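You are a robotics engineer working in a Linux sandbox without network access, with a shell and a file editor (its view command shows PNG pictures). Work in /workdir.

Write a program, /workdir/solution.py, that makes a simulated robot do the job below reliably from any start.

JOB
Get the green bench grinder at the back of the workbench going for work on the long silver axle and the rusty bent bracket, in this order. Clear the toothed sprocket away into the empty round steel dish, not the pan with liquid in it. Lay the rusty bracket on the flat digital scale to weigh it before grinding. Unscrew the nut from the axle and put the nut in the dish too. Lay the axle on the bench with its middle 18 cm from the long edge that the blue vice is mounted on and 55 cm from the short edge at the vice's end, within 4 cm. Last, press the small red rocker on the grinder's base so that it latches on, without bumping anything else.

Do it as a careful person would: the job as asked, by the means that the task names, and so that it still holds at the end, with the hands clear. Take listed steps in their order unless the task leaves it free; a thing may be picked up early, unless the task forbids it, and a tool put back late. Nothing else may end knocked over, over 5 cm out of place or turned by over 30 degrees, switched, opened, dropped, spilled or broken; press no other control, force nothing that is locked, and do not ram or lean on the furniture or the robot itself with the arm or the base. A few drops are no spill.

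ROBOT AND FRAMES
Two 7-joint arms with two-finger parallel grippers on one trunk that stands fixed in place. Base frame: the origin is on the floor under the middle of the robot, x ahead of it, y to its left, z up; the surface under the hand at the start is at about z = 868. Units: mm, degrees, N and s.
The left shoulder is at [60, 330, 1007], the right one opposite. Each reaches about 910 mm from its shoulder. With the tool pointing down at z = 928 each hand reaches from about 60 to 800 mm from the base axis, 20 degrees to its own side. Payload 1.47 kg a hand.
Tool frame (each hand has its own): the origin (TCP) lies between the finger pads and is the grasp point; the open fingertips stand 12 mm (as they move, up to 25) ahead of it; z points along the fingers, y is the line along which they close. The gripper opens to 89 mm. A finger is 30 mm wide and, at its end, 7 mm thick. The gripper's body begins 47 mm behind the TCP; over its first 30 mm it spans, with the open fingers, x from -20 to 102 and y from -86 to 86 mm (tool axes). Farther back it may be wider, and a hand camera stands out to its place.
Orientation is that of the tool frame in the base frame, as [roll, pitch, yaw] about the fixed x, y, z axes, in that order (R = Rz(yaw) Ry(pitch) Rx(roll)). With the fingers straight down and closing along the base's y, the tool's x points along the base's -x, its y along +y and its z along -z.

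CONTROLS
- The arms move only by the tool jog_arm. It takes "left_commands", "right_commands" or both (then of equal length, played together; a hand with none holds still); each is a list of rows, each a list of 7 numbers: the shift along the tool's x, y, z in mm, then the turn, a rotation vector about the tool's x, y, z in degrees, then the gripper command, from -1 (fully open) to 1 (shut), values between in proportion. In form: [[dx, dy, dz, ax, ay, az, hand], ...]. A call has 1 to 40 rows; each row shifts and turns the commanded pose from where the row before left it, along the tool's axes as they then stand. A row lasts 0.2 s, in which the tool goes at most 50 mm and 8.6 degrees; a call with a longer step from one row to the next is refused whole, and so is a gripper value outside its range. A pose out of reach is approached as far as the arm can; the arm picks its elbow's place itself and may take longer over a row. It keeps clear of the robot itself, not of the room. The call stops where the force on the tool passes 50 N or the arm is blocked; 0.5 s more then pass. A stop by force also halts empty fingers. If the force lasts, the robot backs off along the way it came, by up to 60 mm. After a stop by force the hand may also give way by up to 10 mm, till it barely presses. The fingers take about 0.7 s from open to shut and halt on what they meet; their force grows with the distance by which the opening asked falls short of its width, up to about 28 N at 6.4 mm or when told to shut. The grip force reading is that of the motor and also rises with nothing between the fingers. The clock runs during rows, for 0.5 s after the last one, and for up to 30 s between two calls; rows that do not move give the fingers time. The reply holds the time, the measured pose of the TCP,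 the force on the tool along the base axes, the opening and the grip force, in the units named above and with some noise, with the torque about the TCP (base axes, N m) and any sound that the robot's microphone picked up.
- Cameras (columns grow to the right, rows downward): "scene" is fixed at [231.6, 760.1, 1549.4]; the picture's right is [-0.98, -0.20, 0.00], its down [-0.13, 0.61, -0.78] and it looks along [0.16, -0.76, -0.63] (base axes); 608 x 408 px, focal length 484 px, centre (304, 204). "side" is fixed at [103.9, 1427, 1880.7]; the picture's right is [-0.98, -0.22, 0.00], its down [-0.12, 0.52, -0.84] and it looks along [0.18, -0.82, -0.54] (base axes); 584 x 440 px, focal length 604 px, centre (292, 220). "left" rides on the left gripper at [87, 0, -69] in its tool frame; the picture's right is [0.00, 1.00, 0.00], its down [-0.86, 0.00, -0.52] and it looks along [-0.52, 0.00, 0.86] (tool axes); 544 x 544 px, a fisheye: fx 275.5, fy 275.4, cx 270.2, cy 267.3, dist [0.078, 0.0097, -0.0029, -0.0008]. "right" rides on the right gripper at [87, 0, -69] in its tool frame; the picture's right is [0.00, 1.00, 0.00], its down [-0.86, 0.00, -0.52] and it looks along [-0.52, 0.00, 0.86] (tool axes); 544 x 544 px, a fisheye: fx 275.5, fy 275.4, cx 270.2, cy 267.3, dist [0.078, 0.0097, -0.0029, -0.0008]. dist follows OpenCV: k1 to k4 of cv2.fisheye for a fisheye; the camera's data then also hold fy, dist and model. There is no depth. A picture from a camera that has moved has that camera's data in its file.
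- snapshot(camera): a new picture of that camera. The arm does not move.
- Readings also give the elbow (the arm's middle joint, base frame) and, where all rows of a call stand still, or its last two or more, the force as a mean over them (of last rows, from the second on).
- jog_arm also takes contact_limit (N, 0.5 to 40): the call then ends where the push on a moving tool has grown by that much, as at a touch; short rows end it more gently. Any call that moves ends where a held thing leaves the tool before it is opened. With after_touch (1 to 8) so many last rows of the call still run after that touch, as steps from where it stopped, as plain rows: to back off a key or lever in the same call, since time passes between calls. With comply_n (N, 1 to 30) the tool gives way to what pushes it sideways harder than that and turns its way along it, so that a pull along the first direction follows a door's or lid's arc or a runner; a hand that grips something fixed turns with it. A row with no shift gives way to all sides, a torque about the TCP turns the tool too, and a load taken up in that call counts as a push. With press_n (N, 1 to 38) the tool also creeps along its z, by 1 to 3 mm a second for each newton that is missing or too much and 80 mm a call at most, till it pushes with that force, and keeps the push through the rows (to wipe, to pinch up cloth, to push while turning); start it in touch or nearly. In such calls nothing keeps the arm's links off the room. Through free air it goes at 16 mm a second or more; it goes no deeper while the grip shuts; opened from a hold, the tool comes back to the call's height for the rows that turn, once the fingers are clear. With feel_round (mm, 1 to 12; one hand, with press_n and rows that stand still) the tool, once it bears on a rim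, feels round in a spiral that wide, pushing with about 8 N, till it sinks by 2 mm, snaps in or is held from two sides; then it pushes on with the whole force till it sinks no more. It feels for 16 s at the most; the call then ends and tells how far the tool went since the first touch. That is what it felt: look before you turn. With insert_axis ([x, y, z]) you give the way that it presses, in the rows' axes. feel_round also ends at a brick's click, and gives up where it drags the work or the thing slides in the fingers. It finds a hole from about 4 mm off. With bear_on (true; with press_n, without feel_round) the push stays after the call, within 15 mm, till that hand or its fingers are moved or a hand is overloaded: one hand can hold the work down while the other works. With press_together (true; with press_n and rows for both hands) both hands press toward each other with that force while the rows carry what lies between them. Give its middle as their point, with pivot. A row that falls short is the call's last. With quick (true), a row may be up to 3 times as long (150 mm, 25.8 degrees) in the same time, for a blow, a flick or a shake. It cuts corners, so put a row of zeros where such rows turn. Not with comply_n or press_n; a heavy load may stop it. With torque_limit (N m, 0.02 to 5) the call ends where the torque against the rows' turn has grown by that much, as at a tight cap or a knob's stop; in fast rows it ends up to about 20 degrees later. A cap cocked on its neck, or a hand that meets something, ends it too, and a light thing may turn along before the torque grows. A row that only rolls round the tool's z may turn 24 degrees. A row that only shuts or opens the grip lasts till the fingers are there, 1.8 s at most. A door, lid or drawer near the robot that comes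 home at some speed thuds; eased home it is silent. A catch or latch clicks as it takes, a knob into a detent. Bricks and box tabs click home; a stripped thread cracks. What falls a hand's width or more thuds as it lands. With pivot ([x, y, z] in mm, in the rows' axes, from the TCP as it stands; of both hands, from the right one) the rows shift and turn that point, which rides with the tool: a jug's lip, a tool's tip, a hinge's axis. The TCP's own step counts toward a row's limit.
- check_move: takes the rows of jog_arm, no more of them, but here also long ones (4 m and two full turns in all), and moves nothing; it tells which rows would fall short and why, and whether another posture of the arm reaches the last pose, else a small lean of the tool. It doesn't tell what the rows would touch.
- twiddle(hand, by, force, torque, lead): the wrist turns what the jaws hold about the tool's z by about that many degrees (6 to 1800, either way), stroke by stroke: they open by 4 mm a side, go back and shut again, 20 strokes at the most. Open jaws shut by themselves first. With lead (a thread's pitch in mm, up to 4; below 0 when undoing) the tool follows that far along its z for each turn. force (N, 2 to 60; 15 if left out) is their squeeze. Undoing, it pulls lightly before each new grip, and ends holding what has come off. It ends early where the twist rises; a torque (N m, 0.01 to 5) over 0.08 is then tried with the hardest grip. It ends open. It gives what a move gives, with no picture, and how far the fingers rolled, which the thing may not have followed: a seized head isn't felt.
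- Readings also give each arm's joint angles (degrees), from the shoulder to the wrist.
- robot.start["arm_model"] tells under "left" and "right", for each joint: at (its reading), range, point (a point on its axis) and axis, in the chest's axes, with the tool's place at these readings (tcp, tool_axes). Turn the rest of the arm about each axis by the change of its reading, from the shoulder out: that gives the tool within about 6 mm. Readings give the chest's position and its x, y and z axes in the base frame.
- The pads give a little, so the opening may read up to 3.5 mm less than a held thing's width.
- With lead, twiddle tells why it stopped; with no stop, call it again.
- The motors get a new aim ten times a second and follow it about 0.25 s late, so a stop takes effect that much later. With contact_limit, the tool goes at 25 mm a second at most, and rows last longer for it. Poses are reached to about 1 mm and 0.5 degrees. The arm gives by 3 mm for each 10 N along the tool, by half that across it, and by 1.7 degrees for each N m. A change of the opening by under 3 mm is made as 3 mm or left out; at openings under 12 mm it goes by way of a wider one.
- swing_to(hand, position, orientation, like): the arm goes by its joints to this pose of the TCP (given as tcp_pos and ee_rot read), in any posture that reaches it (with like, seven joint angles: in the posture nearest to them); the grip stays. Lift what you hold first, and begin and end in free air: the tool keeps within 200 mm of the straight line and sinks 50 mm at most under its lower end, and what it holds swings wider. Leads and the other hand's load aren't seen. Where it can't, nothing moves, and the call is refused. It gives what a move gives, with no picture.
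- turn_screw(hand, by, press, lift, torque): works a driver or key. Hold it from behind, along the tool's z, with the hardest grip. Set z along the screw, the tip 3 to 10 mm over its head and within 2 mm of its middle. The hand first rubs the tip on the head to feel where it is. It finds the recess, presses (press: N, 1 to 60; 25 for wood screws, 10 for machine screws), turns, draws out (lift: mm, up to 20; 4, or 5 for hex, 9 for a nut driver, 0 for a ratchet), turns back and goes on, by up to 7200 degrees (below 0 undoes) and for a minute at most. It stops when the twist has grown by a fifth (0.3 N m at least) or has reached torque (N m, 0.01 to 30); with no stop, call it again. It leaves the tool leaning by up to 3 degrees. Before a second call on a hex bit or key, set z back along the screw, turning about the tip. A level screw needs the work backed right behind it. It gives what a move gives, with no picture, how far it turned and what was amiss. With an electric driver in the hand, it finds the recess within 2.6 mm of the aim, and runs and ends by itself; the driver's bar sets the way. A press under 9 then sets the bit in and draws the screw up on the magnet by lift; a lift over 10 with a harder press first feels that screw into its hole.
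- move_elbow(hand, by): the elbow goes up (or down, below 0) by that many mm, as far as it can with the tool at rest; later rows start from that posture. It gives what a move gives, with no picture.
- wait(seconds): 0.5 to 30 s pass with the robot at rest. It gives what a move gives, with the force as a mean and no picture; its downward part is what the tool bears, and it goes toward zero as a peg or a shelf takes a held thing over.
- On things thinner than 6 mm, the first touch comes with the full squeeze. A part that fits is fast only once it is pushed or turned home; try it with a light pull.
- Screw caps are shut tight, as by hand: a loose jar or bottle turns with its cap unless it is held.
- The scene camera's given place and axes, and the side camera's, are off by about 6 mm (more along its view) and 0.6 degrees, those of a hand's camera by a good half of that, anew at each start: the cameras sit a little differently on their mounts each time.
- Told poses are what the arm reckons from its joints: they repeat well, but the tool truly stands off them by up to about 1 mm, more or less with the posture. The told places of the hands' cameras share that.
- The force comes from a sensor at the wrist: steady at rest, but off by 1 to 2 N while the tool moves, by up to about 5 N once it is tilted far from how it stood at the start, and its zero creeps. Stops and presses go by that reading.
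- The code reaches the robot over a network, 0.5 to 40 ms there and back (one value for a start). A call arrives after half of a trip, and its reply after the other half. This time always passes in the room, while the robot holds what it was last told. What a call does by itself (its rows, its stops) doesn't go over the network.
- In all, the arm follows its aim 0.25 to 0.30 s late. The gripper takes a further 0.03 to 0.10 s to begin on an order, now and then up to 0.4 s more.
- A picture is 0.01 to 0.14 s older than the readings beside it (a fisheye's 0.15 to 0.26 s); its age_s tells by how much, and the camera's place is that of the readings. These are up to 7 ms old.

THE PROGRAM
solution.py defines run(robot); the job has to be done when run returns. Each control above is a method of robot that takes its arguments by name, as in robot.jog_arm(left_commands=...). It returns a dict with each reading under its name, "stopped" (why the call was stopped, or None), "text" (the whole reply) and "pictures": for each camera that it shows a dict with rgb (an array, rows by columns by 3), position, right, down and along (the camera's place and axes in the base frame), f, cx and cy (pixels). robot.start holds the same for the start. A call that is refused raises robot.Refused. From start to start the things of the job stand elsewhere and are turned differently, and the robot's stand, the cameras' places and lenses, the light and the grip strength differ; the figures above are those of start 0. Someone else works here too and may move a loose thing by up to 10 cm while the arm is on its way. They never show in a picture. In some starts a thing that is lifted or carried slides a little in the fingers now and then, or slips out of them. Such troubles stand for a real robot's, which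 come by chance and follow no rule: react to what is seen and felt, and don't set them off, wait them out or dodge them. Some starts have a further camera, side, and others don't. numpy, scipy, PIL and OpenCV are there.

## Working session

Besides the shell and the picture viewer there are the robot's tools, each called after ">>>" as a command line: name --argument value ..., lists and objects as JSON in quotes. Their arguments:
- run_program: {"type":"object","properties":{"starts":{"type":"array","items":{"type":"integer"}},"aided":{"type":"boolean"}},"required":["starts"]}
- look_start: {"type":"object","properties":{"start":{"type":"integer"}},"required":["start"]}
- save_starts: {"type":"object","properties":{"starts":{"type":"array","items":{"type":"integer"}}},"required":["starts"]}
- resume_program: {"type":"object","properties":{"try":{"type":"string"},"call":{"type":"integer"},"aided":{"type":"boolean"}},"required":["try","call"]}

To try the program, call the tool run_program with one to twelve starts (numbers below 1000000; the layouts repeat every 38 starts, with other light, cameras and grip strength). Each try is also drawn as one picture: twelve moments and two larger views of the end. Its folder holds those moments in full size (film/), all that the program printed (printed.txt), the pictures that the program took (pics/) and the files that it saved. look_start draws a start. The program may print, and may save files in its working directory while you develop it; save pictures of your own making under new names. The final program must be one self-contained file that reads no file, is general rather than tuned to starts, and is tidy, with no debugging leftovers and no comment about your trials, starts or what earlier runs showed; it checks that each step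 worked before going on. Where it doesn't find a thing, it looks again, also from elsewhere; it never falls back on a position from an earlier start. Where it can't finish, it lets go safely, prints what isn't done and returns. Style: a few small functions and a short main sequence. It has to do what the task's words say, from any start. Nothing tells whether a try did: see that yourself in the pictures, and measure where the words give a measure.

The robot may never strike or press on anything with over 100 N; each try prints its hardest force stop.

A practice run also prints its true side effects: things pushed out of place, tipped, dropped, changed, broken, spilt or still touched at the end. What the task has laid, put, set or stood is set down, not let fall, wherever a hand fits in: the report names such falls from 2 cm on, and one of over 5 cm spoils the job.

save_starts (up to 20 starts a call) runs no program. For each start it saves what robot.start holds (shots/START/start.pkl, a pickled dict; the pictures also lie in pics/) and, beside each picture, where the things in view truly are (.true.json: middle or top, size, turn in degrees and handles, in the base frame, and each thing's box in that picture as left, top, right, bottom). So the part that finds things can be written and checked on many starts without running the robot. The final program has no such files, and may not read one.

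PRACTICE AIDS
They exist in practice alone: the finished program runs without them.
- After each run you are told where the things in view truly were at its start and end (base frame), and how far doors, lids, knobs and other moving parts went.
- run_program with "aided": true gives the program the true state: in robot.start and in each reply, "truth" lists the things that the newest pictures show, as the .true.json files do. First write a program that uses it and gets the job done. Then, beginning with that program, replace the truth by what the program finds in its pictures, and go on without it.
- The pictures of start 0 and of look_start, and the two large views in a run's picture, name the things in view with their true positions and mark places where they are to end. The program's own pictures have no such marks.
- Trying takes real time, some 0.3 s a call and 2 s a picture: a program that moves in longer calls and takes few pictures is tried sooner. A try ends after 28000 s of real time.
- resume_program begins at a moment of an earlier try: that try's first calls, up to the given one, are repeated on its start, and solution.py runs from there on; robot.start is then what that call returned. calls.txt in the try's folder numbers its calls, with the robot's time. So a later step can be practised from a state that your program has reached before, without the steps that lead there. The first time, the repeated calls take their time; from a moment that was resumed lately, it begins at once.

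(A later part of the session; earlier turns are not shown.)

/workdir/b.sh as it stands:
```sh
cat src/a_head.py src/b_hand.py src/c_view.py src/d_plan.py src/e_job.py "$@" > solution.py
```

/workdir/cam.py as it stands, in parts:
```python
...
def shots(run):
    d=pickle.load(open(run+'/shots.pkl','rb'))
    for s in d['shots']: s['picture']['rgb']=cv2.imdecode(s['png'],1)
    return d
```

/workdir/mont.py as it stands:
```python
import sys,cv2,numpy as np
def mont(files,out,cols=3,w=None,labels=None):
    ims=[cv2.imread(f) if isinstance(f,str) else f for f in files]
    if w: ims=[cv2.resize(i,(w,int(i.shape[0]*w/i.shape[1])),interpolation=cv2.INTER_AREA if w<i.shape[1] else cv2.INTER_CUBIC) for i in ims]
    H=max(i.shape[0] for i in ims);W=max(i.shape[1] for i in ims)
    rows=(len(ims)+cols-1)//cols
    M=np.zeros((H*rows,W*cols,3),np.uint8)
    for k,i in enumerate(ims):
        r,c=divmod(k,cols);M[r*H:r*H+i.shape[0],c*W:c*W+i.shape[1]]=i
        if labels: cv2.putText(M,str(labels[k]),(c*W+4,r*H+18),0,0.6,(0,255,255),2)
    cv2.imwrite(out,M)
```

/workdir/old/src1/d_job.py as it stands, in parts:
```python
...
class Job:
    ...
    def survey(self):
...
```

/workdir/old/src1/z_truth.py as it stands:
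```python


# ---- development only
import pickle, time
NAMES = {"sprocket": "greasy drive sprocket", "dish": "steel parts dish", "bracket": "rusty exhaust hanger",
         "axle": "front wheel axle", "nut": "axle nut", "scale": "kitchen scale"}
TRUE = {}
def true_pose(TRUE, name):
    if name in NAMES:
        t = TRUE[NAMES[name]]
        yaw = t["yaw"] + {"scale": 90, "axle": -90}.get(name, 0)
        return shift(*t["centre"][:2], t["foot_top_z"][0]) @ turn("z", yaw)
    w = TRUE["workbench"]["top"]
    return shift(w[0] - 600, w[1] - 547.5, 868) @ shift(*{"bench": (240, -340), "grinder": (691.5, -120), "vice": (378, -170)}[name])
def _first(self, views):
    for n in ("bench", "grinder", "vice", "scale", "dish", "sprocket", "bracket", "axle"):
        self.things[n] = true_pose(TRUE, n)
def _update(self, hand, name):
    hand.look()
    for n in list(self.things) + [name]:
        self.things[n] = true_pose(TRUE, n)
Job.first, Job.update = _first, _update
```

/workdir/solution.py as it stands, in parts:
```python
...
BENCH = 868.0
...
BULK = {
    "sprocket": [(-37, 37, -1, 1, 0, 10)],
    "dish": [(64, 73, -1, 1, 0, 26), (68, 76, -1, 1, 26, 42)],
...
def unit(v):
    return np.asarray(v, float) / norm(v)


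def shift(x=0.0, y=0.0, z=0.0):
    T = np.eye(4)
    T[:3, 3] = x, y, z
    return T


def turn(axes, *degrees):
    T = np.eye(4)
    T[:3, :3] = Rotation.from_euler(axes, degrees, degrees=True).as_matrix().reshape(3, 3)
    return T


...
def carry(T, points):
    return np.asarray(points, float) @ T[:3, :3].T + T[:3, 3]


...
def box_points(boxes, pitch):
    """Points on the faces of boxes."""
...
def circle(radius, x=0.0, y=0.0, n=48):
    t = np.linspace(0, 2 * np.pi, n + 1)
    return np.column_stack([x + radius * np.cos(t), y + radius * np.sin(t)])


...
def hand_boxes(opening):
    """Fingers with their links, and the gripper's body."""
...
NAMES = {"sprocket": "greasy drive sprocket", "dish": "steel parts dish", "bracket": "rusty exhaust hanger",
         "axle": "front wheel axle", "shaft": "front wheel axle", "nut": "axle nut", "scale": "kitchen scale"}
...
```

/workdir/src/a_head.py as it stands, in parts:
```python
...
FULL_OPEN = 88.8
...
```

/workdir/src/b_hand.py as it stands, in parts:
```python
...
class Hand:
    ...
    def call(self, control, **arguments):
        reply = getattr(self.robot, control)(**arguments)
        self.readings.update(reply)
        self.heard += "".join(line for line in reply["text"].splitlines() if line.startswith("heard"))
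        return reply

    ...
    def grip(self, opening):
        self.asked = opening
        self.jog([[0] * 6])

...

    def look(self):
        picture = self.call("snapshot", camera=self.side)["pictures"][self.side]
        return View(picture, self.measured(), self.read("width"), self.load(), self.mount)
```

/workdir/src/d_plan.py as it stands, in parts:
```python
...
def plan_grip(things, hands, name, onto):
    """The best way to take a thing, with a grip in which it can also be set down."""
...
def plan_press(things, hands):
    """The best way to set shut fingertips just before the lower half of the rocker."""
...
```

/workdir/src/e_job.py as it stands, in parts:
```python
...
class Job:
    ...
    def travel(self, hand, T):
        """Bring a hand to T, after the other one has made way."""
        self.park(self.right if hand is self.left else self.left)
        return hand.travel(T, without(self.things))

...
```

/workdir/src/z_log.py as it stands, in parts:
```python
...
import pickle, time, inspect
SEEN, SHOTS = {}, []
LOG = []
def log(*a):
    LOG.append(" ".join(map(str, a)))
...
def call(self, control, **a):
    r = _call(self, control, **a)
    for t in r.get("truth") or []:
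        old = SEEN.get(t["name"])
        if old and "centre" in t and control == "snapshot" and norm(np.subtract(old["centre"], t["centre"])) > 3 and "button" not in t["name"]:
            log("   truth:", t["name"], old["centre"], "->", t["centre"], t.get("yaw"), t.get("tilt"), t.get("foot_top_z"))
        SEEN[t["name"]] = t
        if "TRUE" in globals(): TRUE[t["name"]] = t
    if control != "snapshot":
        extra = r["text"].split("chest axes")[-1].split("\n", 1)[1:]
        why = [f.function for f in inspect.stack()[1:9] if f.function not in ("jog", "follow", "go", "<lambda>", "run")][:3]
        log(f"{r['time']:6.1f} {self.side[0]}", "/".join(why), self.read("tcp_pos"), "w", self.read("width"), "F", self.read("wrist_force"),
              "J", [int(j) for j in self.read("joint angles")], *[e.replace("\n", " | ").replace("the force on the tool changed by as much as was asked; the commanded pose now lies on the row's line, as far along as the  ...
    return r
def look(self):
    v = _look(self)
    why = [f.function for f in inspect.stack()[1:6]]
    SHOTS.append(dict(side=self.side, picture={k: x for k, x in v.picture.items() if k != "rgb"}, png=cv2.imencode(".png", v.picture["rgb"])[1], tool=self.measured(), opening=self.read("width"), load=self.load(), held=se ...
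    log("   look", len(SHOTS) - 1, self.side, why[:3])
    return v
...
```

```bash
cd /workdir; cat > sh.py <<'E'
import sys
from cam import *; from mont import mont
run=sys.argv[1]; d=shots('runs/'+run); idx=[int(a) for a in sys.argv[3:]] or range(len(d['shots']))
mont([d['shots'][i]['picture']['rgb'][...,::-1] for i in idx],'v/a.png',max(1,min(len(idx),1800//int(sys.argv[2]))),w=int(sys.argv[2]),labels=[f"{i} {d['shots'][i]['why'][1]}" for i in idx])
E
cat > /tmp/a.py <<'E'
import sys; sys.path.insert(0,'/workdir')
from cam import *
import solution as S
for s in (1,2,5,8,10,23):
    d=shots(f'runs/009_start{s}'); print('==',s); last={}
    for i,h in enumerate(d['shots']):
        held={g[0]:(T,g) for T,g in h['tools'].values() if g}
        for n in ('sprocket','bracket','axle','nut','dish','scale'):
            N=S.NAMES[n]
            if N not in h['now']: continue
            t=h['truth'][N]
            hn=n if n in held else 'shaft' if n=='axle' and 'shaft' in held else None
            if hn:
                T,g=held[hn]; rel=S.carry(S.inv(T@S.inv(g[1])),t['centre'])
                print('  ',i,h['why'][1],'held',hn,rel.round(1),'tilt',t['tilt'],'yaw',t['yaw'])
            elif n in last and np.linalg.norm(np.subtract(last[n],t['centre']))>3 and not(n=='nut' and 'axle' in held): print('  ',i,h['why'][1],n,last[n],'->',t['centre'],t['yaw'],t['tilt'])
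            last[n]=t['centre']
E
python /tmp/a.py; python sh.py 009_start5 360
```

```text
== 1
   9 approach held sprocket [-0.5  0.6  2.7] tilt 16 yaw -34.0
   10 set_down sprocket [673.0, -85.0, 990.0] -> [698.0, -103.0, 887.0] -34.0 0
   12 approach held bracket [-1.4  0.3 12.8] tilt 2 yaw -60.0
   13 set_down bracket [689.0, 88.0, 1004.0] -> [746.0, 122.0, 903.0] -60.0 0
   15 unscrew held axle [-0.9 -0.1  9.2] tilt 55 yaw 0.0
   16 unscrew held axle [-0.7  0.1  9.2] tilt 55 yaw 0.0
   17 unscrew held axle [-0.7  0.1  9.2] tilt 55 yaw 0.0
   18 approach held shaft [-0.2  0.2  8.8] tilt 89 yaw 0.0
   18 approach held nut [-0.3 -0.4 14.2] tilt 1 yaw 26.0
   19 set_down held shaft [-0.3  0.2  8.8] tilt 89 yaw 0.0
   19 set_down nut [675.0, -114.0, 1001.0] -> [672.0, -118.0, 893.0] 43.0 1
   20 approach held shaft [0.3 0.2 8.8] tilt 89 yaw -180.0
   21 set_down axle [570.0, 160.0, 982.0] -> [572.0, 160.0, 876.0] -180.0 91
== 2
   9 set_down sprocket [535.0, 152.0, 873.0] -> [571.0, -43.0, 887.0] -125.0 0
   11 approach held bracket [ 0.1 -0.5 -3.6] tilt 23 yaw -140.0
   12 set_down bracket [714.0, 94.0, 989.0] -> [749.0, 122.0, 903.0] -140.0 0
   14 unscrew held axle [ 1.  -0.5  9.6] tilt 55 yaw 0.0
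   15 unscrew held axle [ 0.8 -0.3  9.9] tilt 55 yaw 0.0
   16 unscrew held axle [ 0.8 -0.3  9.9] tilt 55 yaw 0.0
   17 approach held shaft [-0.3 -0.4  8.7] tilt 90 yaw 0.0
   17 approach held nut [-1.  -0.1 14. ] tilt 0 yaw 83.0
   18 set_down held shaft [-0.3 -0.4  8.7] tilt 90 yaw 0.0
   18 set_down nut [565.0, -87.0, 1001.0] -> [563.0, -89.0, 890.0] 93.0 19
   19 approach held shaft [0.4 0.2 6.5] tilt 89 yaw 180.0
   20 set_down axle [570.0, 159.0, 979.0] -> [570.0, 159.0, 876.0] -179.0 92
== 5
   9 approach held sprocket [ 1.  -0.1  4.2] tilt 0 yaw -23.0
   10 set_down sprocket [389.0, -9.0, 991.0] -> [389.0, -10.0, 887.0] -23.0 0
   13 slide bracket [677.0, -128.0, 885.0] -> [644.0, -130.0, 885.0] -93.0 0
   15 approach held bracket [-2.2  1.3 17.9] tilt 0 yaw -60.0
   16 set_down bracket [595.0, 173.0, 1006.0] -> [599.0, 171.0, 903.0] -60.0 0
   18 unscrew held axle [-0.2 -0.8  8.5] tilt 55 yaw 0.0
   19 unscrew held axle [-0.2 -1.   8.5] tilt 55 yaw 0.0
   20 unscrew held axle [-0.2 -1.   8.5] tilt 55 yaw 0.0
   21 approach held shaft [ 0.4 -0.7  8.3] tilt 90 yaw 0.0
   21 approach held nut [ 0.6 -0.1 13.1] tilt 0 yaw 130.0
   22 set_down held shaft [ 0.4 -0.7  8.3] tilt 89 yaw 0.0
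   22 set_down nut [363.0, 22.0, 1001.0] -> [364.0, 21.0, 891.0] 130.0 21
   23 approach held shaft [0.3 1.3 8.6] tilt 89 yaw 180.0
   24 set_down axle [419.0, 210.0, 981.0] -> [422.0, 210.0, 876.0] -180.0 91
== 8
   9 approach held sprocket [-0.  -0.4  5.9] tilt 0 yaw -38.0
   10 set_down sprocket [585.0, -117.0, 994.0] -> [586.0, -117.0, 887.0] -38.0 0
   12 approach held bracket [-0.9  0.9 19.6] tilt 1 yaw 80.0
   13 set_down bracket [597.0, 170.0, 1009.0] -> [597.0, 170.0, 903.0] 80.0 0
   15 unscrew held axle [-0.1  0.6 10.5] tilt 55 yaw 0.0
   16 unscrew held axle [-0.1  0.5 10.5] tilt 55 yaw 0.0
   17 unscrew held axle [-0.1  0.5 10.5] tilt 55 yaw 0.0
   18 approach held shaft [-0.4 -0.4 10.3] tilt 90 yaw 0.0
   18 approach held nut [ 0.4  0.  12.2] tilt 1 yaw 173.0
   19 set_down held shaft [-0.4 -0.5 10.3] tilt 90 yaw 0.0
   19 set_down nut [623.0, -118.0, 1000.0] -> [628.0, -117.0, 891.0] 170.0 24
   20 approach held shaft [ 0.3 -0.2 10. ] tilt 91 yaw -180.0
   21 set_down axle [420.0, 210.0, 983.0] -> [420.0, 209.0, 876.0] -180.0 91
== 10
   9 approach held sprocket [-0.4 -0.3  5.3] tilt 1 yaw 130.0
   10 set_down sprocket [389.0, 38.0, 993.0] -> [389.0, 39.0, 887.0] 130.0 0
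   12 approach held bracket [ 0.  -0.4 17.3] tilt 1 yaw 160.0
   13 set_down bracket [598.0, 221.0, 1007.0] -> [599.0, 220.0, 903.0] 160.0 0
   15 unscrew held axle [-0.7  0.9  9.5] tilt 55 yaw 0.0
   16 unscrew held axle [-0.7  0.7  9.6] tilt 55 yaw 0.0
   17 unscrew held axle [-0.7 -0.3  9.6] tilt 55 yaw 0.0
   18 approach held shaft [-1.1  0.   9.6] tilt 89 yaw 0.0
   18 approach held nut [-0.5  0.4 12.2] tilt 1 yaw 130.0
   19 set_down held shaft [-1.3 -0.1  9.6] tilt 89 yaw 0.0
   19 set_down nut [363.0, 69.0, 999.0] -> [362.0, 69.0, 890.0] 129.0 21
   20 approach held shaft [-0.5 -0.7  9.5] tilt 89 yaw 180.0
   21 set_down axle [421.0, 259.0, 983.0] -> [420.0, 259.0, 876.0] -180.0 92
== 23
   9 approach held sprocket [ 0.5 -0.3  5.4] tilt 0 yaw -50.0
   10 set_down sprocket [388.0, -12.0, 994.0] -> [388.0, -12.0, 887.0] -50.0 0
   12 approach held bracket [-1.8 -0.8 17.8] tilt 1 yaw 80.0
   13 set_down bracket [597.0, 168.0, 1009.0] -> [598.0, 168.0, 903.0] 80.0 0
   15 unscrew held axle [0.6 0.2 9.1] tilt 55 yaw 0.0
   16 unscrew held axle [0.7 0.1 9.1] tilt 55 yaw 0.0
   17 unscrew held axle [0.7 0.1 9.1] tilt 55 yaw 0.0
   18 approach held shaft [0.4 0.1 9. ] tilt 90 yaw 0.0
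   18 approach held nut [-0.5  0.5 15.2] tilt 1 yaw 110.0
   19 set_down held shaft [ 1.4 -0.1  9.2] tilt 90 yaw 0.0
   19 set_down nut [371.0, 24.0, 1002.0] -> [369.0, 27.0, 891.0] 98.0 22
   20 approach held shaft [0.6 0.7 9.4] tilt 89 yaw -180.0
   21 set_down axle [420.0, 211.0, 983.0] -> [422.0, 211.0, 876.0] 180.0 91
```

View /workdir/v/a.png

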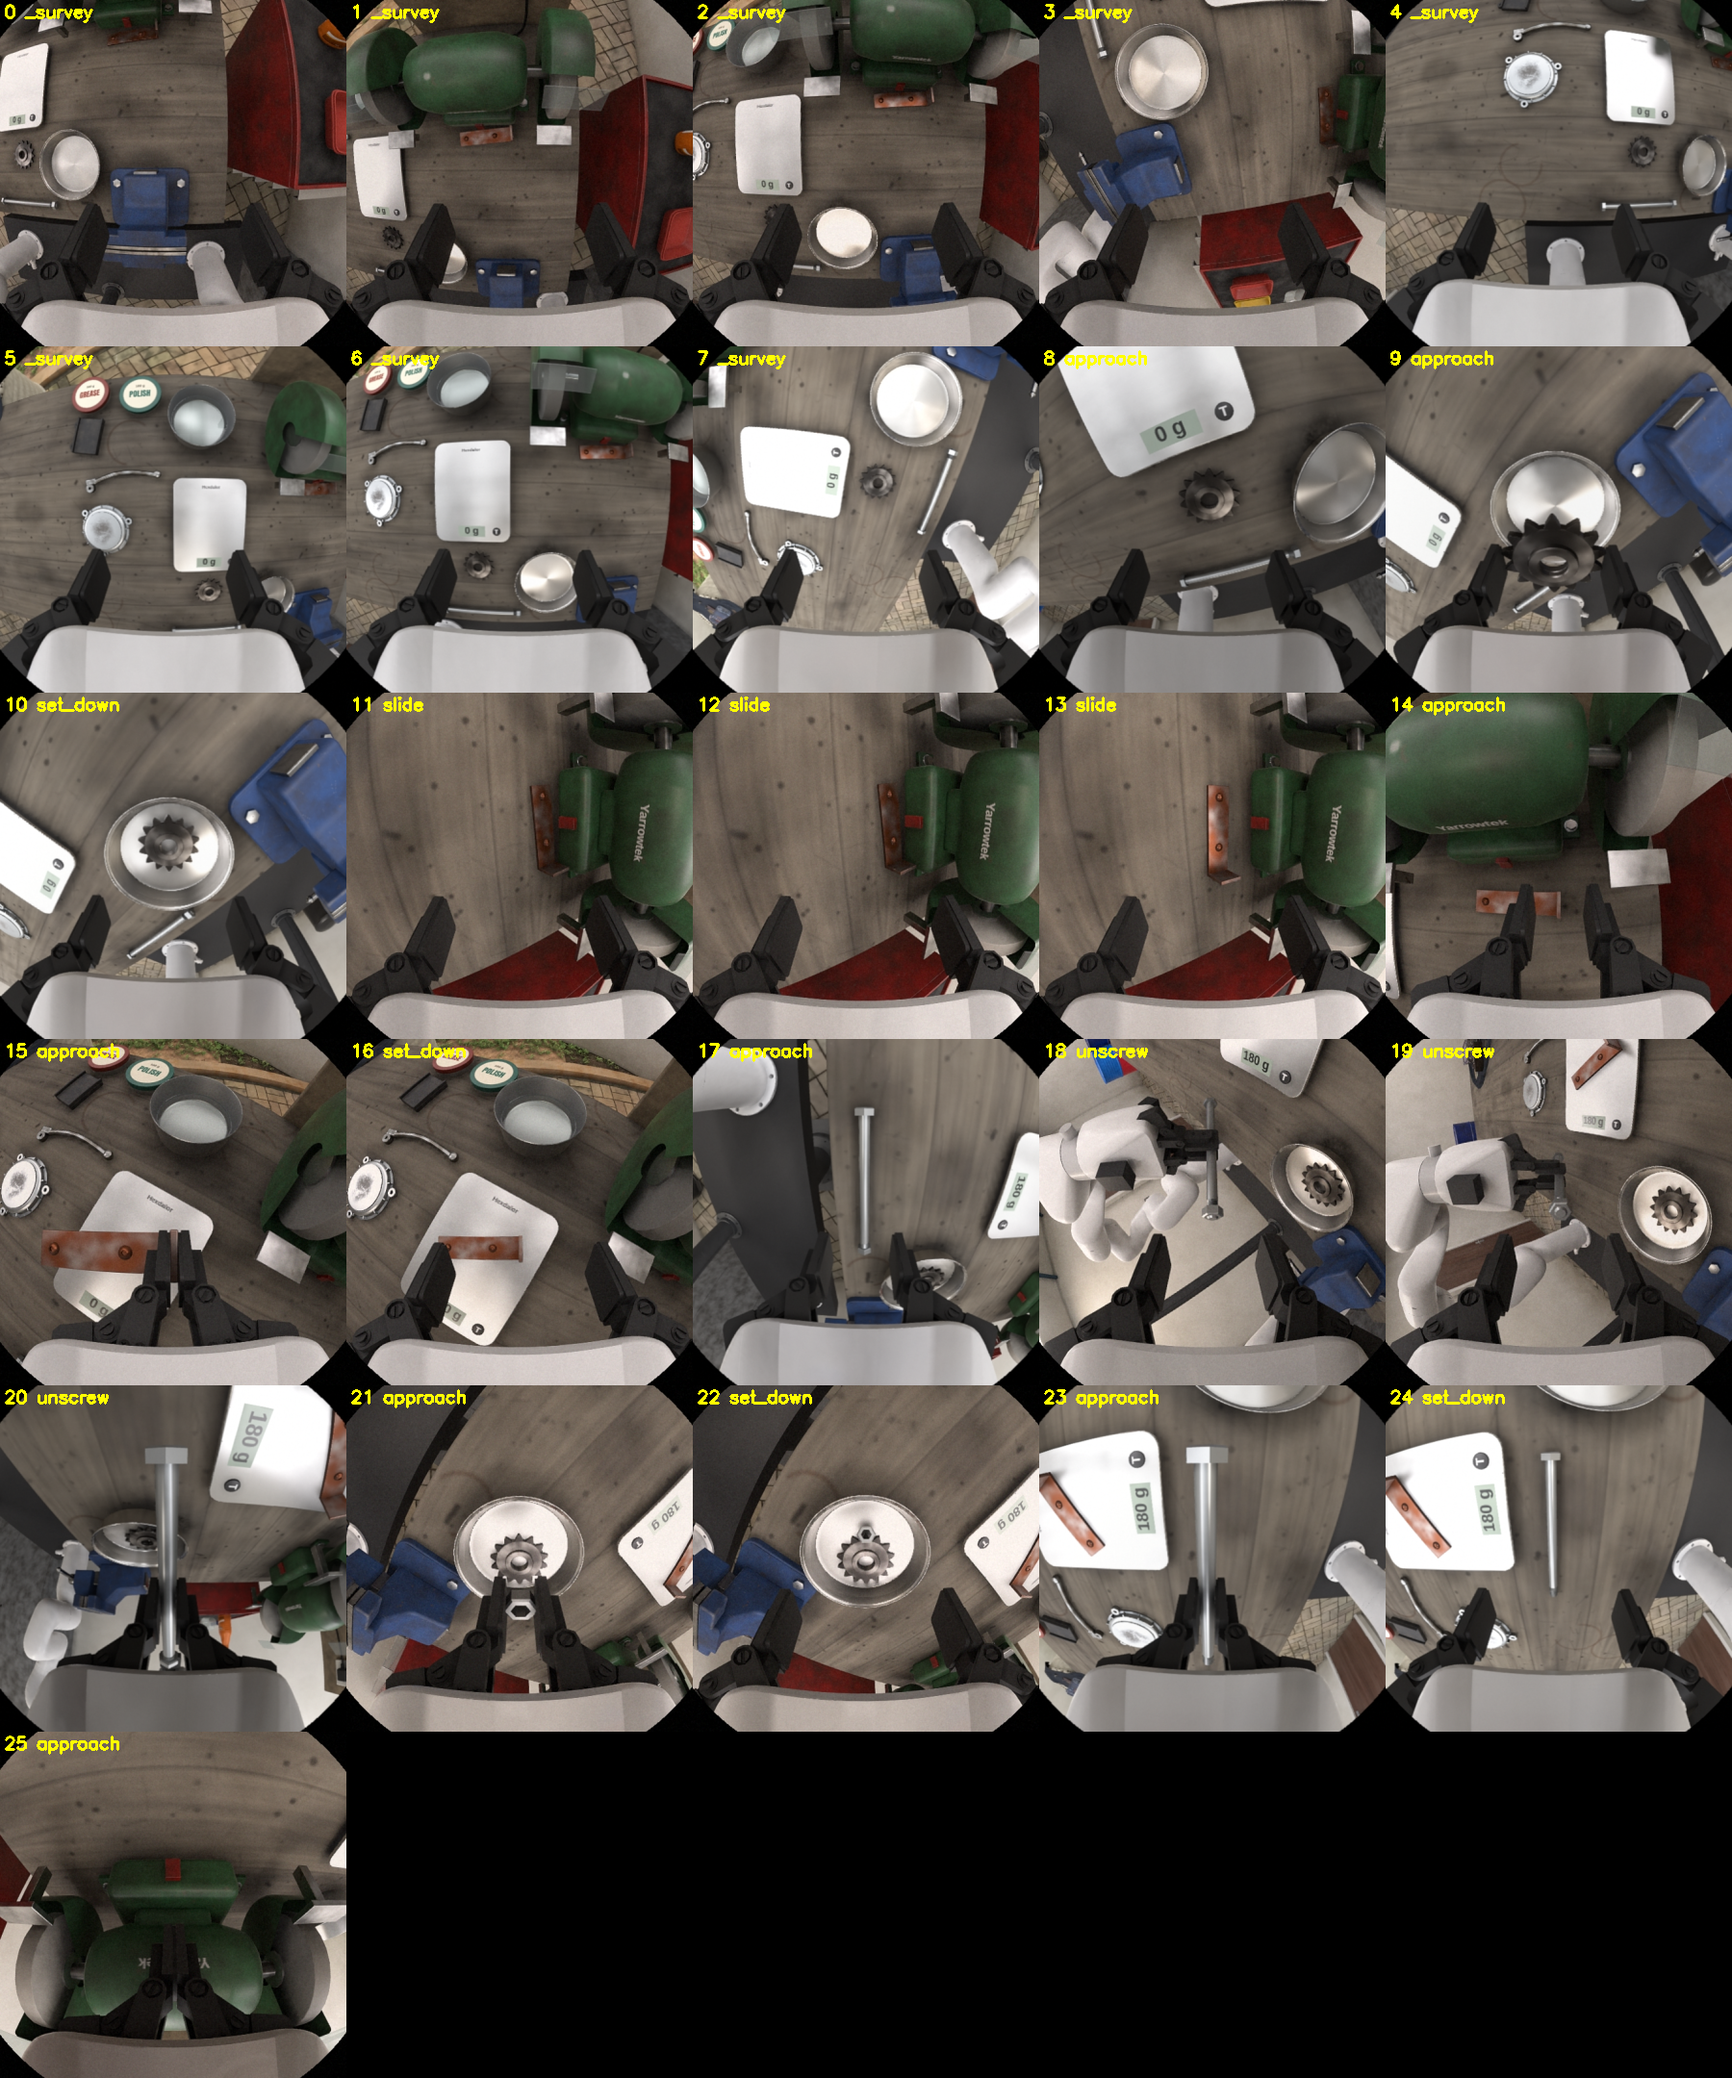

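```bash
cd /workdir; cat > src/c_view.py <<'E'


# ---------------------------------------------------------------- seeing

class View:
    """One picture of a hand's fisheye camera, less what the hand and its load hide."""

    def __init__(self, hand, picture):
        self.hand, self.lens = hand, picture
        self.told = shift(*picture["position"])
        self.told[:3, :3] = np.column_stack([picture[axis] for axis in ("right", "down", "along")])
        self.logs = np.log(cv2.GaussianBlur(np.float32(picture["rgb"]), (0, 0), 0.6) + 12)
        self.free = cv2.circle(np.zeros(self.logs.shape[:2], np.uint8), (272, 272), 300, 1, -1)
        self.free[432:] = 0
        for part in [box_points([box], 10) for box in hand_boxes(hand.read("width"))[0]] + [hand.load()]:
            if len(part):
                cv2.fillConvexPoly(self.free, cv2.convexHull(np.int32(self.pixels(carry(hand.measured(), part)))), 0)
        self.free = cv2.erode(self.free, np.ones((13, 13)), borderValue=0)

    def camera(self):
        return self.told @ shift(*self.hand.mount[:3]) @ turn("xyz", *self.hand.mount[3:])

    def pixels(self, points):
        x, y, z = np.moveaxis(carry(inv(self.camera()), points), -1, 0)
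        r = np.hypot(x, y) + 1e-9
        t = np.minimum(np.arctan2(r, z), 1.5)
        s = t * np.polyval([*self.lens["dist"][::-1], 1], t * t) / r
        return np.stack([self.lens["cx"] + self.lens["f"] * s * x, self.lens["cy"] + self.lens["fy"] * s * y], -1)

    def flat(self, points):
        """The colours (as logarithms) at a grid of points, and how well each of them is seen."""
        uv = np.float32(self.pixels(points))
        sight = points - self.camera()[:3, 3]
        detail = abs(sight @ unit(np.cross(points[0, 1] - points[0, 0], points[1, 0] - points[0, 0])))
        detail *= (300 / norm(sight, axis=-1)) ** 3 / 300
        free = cv2.remap(self.free, uv, None, cv2.INTER_NEAREST)
        return cv2.remap(self.logs, uv, None, cv2.INTER_LINEAR, borderMode=cv2.BORDER_REPLICATE), free * detail


def grid(T, span, pitch):
    """A square of points on the x-y plane of T."""
    steps = np.arange(-int(span / pitch), int(span / pitch) + 1) * pitch
    return carry(T, np.stack([*np.meshgrid(steps, steps), np.zeros((len(steps),) * 2)], -1))


def calibrate(views):
    """Find how the cameras truly sit on the hands, from marks on the bench that show in two views."""
    points, flats, pairs = grid(shift(560, 50, BENCH), 520, 1.3), [], []
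    for view in views:
        logs, detail = view.flat(points)
        grey = logs.mean(-1)
        grain = cv2.GaussianBlur(grey, (0, 0), 1) - cv2.GaussianBlur(grey, (0, 0), 5)
        plain = (detail > 0.2) & (abs(grey - np.median(grey[detail > 0.2])) < 0.6) & (abs(grain) < 0.25)
        flats.append((np.uint8(np.clip(128 + 800 * grain, 0, 255)), cv2.erode(np.uint8(plain), np.ones((15, 15)))))
    for (a, (first, plain)), (b, (second, also)) in itertools.combinations(zip(views, flats), 2):
        here = cv2.goodFeaturesToTrack(first, 60, 0.05, 14, mask=plain & also, blockSize=7)
        if here is not None:
            there = cv2.calcOpticalFlowPyrLK(first, second, here, None, winSize=(21, 21), maxLevel=1)[0]
            back = cv2.calcOpticalFlowPyrLK(second, first, there, None, winSize=(21, 21), maxLevel=1)[0]
            good = (norm(back - here, axis=-1) < 0.4) & (norm(there - here, axis=-1) < 12)
            ends = [points[0, 0] + np.insert(1.3 * p[good], 2, 0, 1) for p in (here, there)]
            pairs.append([(view, carry(inv(view.camera()), p)) for view, p in zip((a, b), ends)])
    hands = list({view.hand: None for view in views})

    def on_bench(view, rays):
        camera = view.camera()
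        rays = rays @ camera[:3, :3].T
        return camera[:2, 3] + rays[:, :2] * (BENCH - camera[2, 3]) / rays[:, 2:]

    def misfit(mounts):
        for hand, mount in zip(hands, mounts.reshape(-1, 6)):
            hand.mount = mount * [3, 3, 3, 0.35, 0.35, 0.35]
        return np.concatenate([(on_bench(*a) - on_bench(*b)).ravel() for a, b in pairs] + [mounts] * 4)

    mounts = np.zeros(6 * len(hands))
    for slack in (3.0, 1.0):
        mounts = least_squares(misfit, mounts, loss="cauchy", f_scale=slack).x
    return misfit(mounts)
E
python - <<'E'
s=open('/workdir/src/b_hand.py').read()
i=s.index("    def look(self)")
s=s[:i]+'''    def look(self):
        self.call("wait", seconds=0.5)
        return View(self, self.call("snapshot", camera=self.side)["pictures"][self.side])
'''
open('/workdir/src/b_hand.py','w').write(s)
s=open('/workdir/src/z_log.py').read()
s=s.replace("v.picture","v.lens").replace('if control != "snapshot":','if control not in ("snapshot", "wait"):')
s=s.replace('''        old = SEEN.get(t["name"])
''','''        old = SNAP.get(t["name"])
        if control == "snapshot": SNAP[t["name"]] = t
''').replace("SEEN, SHOTS = {}, []","SEEN, SNAP, SHOTS = {}, {}, []")
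open('/workdir/src/z_log.py','w').write(s)
E
cat > dev.py <<'E'
import numpy as np, cv2, pickle, glob
import solution as S
from cam import shots
from mont import mont
class FH:
    def __init__(s,side): s.side=side; s.mount=np.zeros(6)
    def read(s,k): return s.w
    def measured(s): return s.T
    def load(s): return s.l
def views(run,cal=True):
    d=shots(run if '/' in run else 'runs/'+run); H={k:FH(k) for k in('left','right')}; st=[]; V=[]
    for k,h in H.items():
        r=d['start']; h.w=r[k+'_width']; h.T=S.shift(*r[k+'_tcp_pos'])@S.turn('xyz',*r[k+'_ee_rot']); h.l=np.zeros((0,3)); st.append(S.View(h,r['pictures'][k]))
    for s in d['shots']:
        h=H[s['side']]; h.w,h.T,h.l=s['opening'],s['tool'],s['load']; v=S.View(h,s['picture']); v.shot=s; V.append(v)
    n=0
    while n<len(V) and any('survey' in w for w in V[n].shot['why']): n+=1
    res=S.calibrate(st+V[:n]) if cal else None
    return st,V,n,res
def show(logs): return np.uint8(np.clip(np.exp(logs)-12,0,255))[...,::-1].copy()
E
sh b.sh src/z_truth.py src/z_log.py; cat > /tmp/a.py <<'E'
import sys,time; sys.path.insert(0,'/workdir')
from dev import *
np.set_printoptions(precision=2,suppress=True,linewidth=150)
for run in ['009_start%d'%s for s in (1,2,5,8,10,23)]:
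    t=time.time(); st,V,n,res=views(run)
    print(run,len(res)//2,np.percentile(abs(res),[50,75,90]),st[0].hand.mount,st[1].hand.mount,'%.1fs'%(time.time()-t))
mont([np.uint8(show(v.logs)*(0.4+0.6*v.free[...,None])+(1-v.free[...,None])*np.array([0,0,60])) for v in (V[0],V[9],V[12],V[14],V[18],V[20])],'v/a.png',3,w=400)
E
python /tmp/a.py
```

```text
009_start1 1052 [0.77 1.44 2.53] [ 3.95  0.51 -1.16 -0.03 -0.39  0.57] [ 4.18  1.1  -0.28 -0.1   0.02 -0.13] 1.8s
009_start2 807 [1.21 2.48 4.12] [-4.14 -3.8   3.54  0.01  0.06 -0.01] [ 1.61  1.06 -7.05  0.29  0.1  -0.03] 1.7s
009_start5 974 [0.98 1.9  3.45] [ 3.71 -0.07 -6.75  0.16 -0.08  0.14] [0.7  3.4  5.06 0.29 0.11 0.09] 1.6s
009_start8 1060 [0.77 1.39 2.22] [-4.18  3.66 -7.14  0.02  0.24  0.07] [ 1.25 -0.44 -6.57 -0.05 -0.1   0.28] 1.7s
009_start10 858 [0.98 1.91 2.96] [ 2.42 -2.76 -4.2  -0.36 -0.35  0.16] [-2.17  1.87  3.35  0.22  0.1   0.33] 1.7s
009_start23 941 [0.41 0.8  1.73] [-1.59  1.46  2.09  0.23 -0.32 -0.32] [-2.12  1.25  1.38 -0.02  0.05 -0.2 ] 1.5s
```

View /workdir/v/a.png

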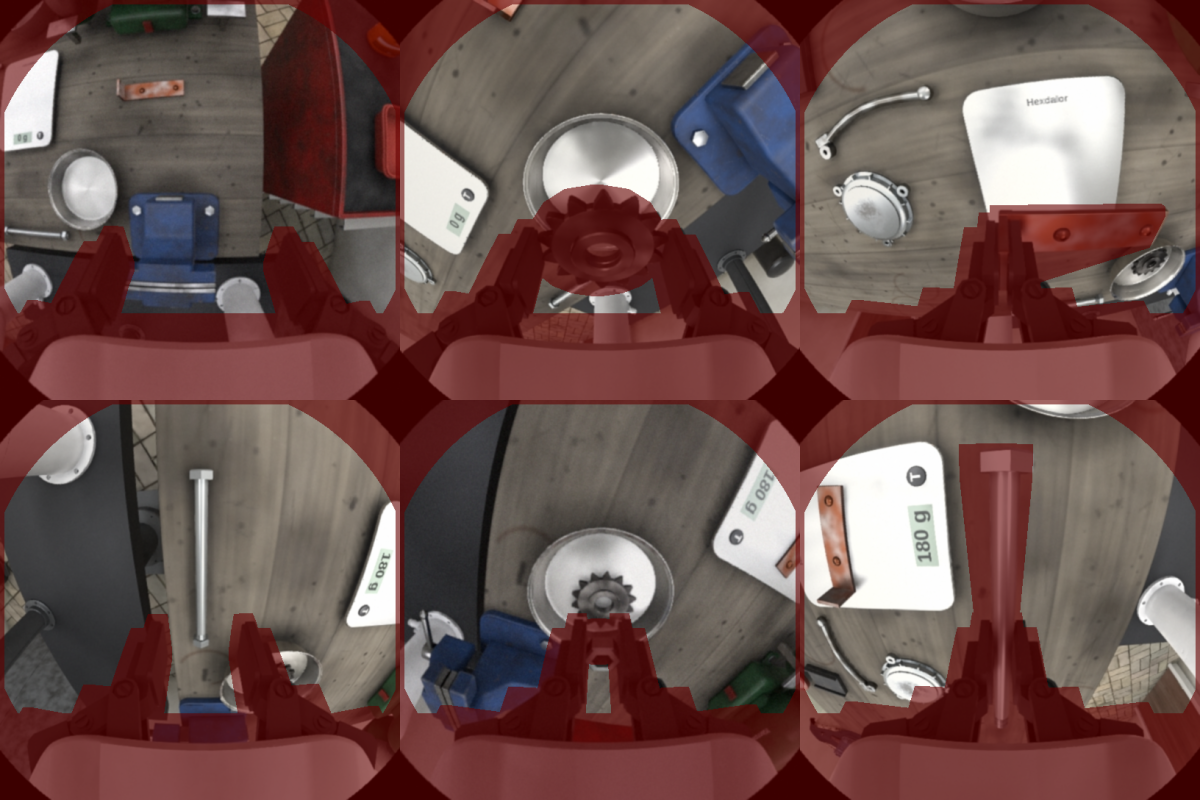

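```bash
cd /workdir; cat > src/z_collect.py <<'E'


def run(robot):
    job = Job(robot)
    job.survey()
    for name, onto in (("sprocket", "dish"), ("bracket", "scale"), ("axle", "mark")):
        plan = plan_grip(job.things, job.hands if name != "axle" else [job.left], name, onto)
        if plan.hover is not None:
            plan.hand.grip(plan.grip.opening); job.travel(plan.hand, plan.hover); job.update(plan.hand, name); plan.hand.grip(FULL_OPEN)
    plan = plan_press(job.things, job.hands)
    if plan.hover is not None:
        plan.hand.grip(0); job.travel(plan.hand, plan.hover); job.update(plan.hand, "grinder")
E
sh b.sh src/z_truth.py src/z_collect.py src/z_log.py
```

```text
(no output)
```

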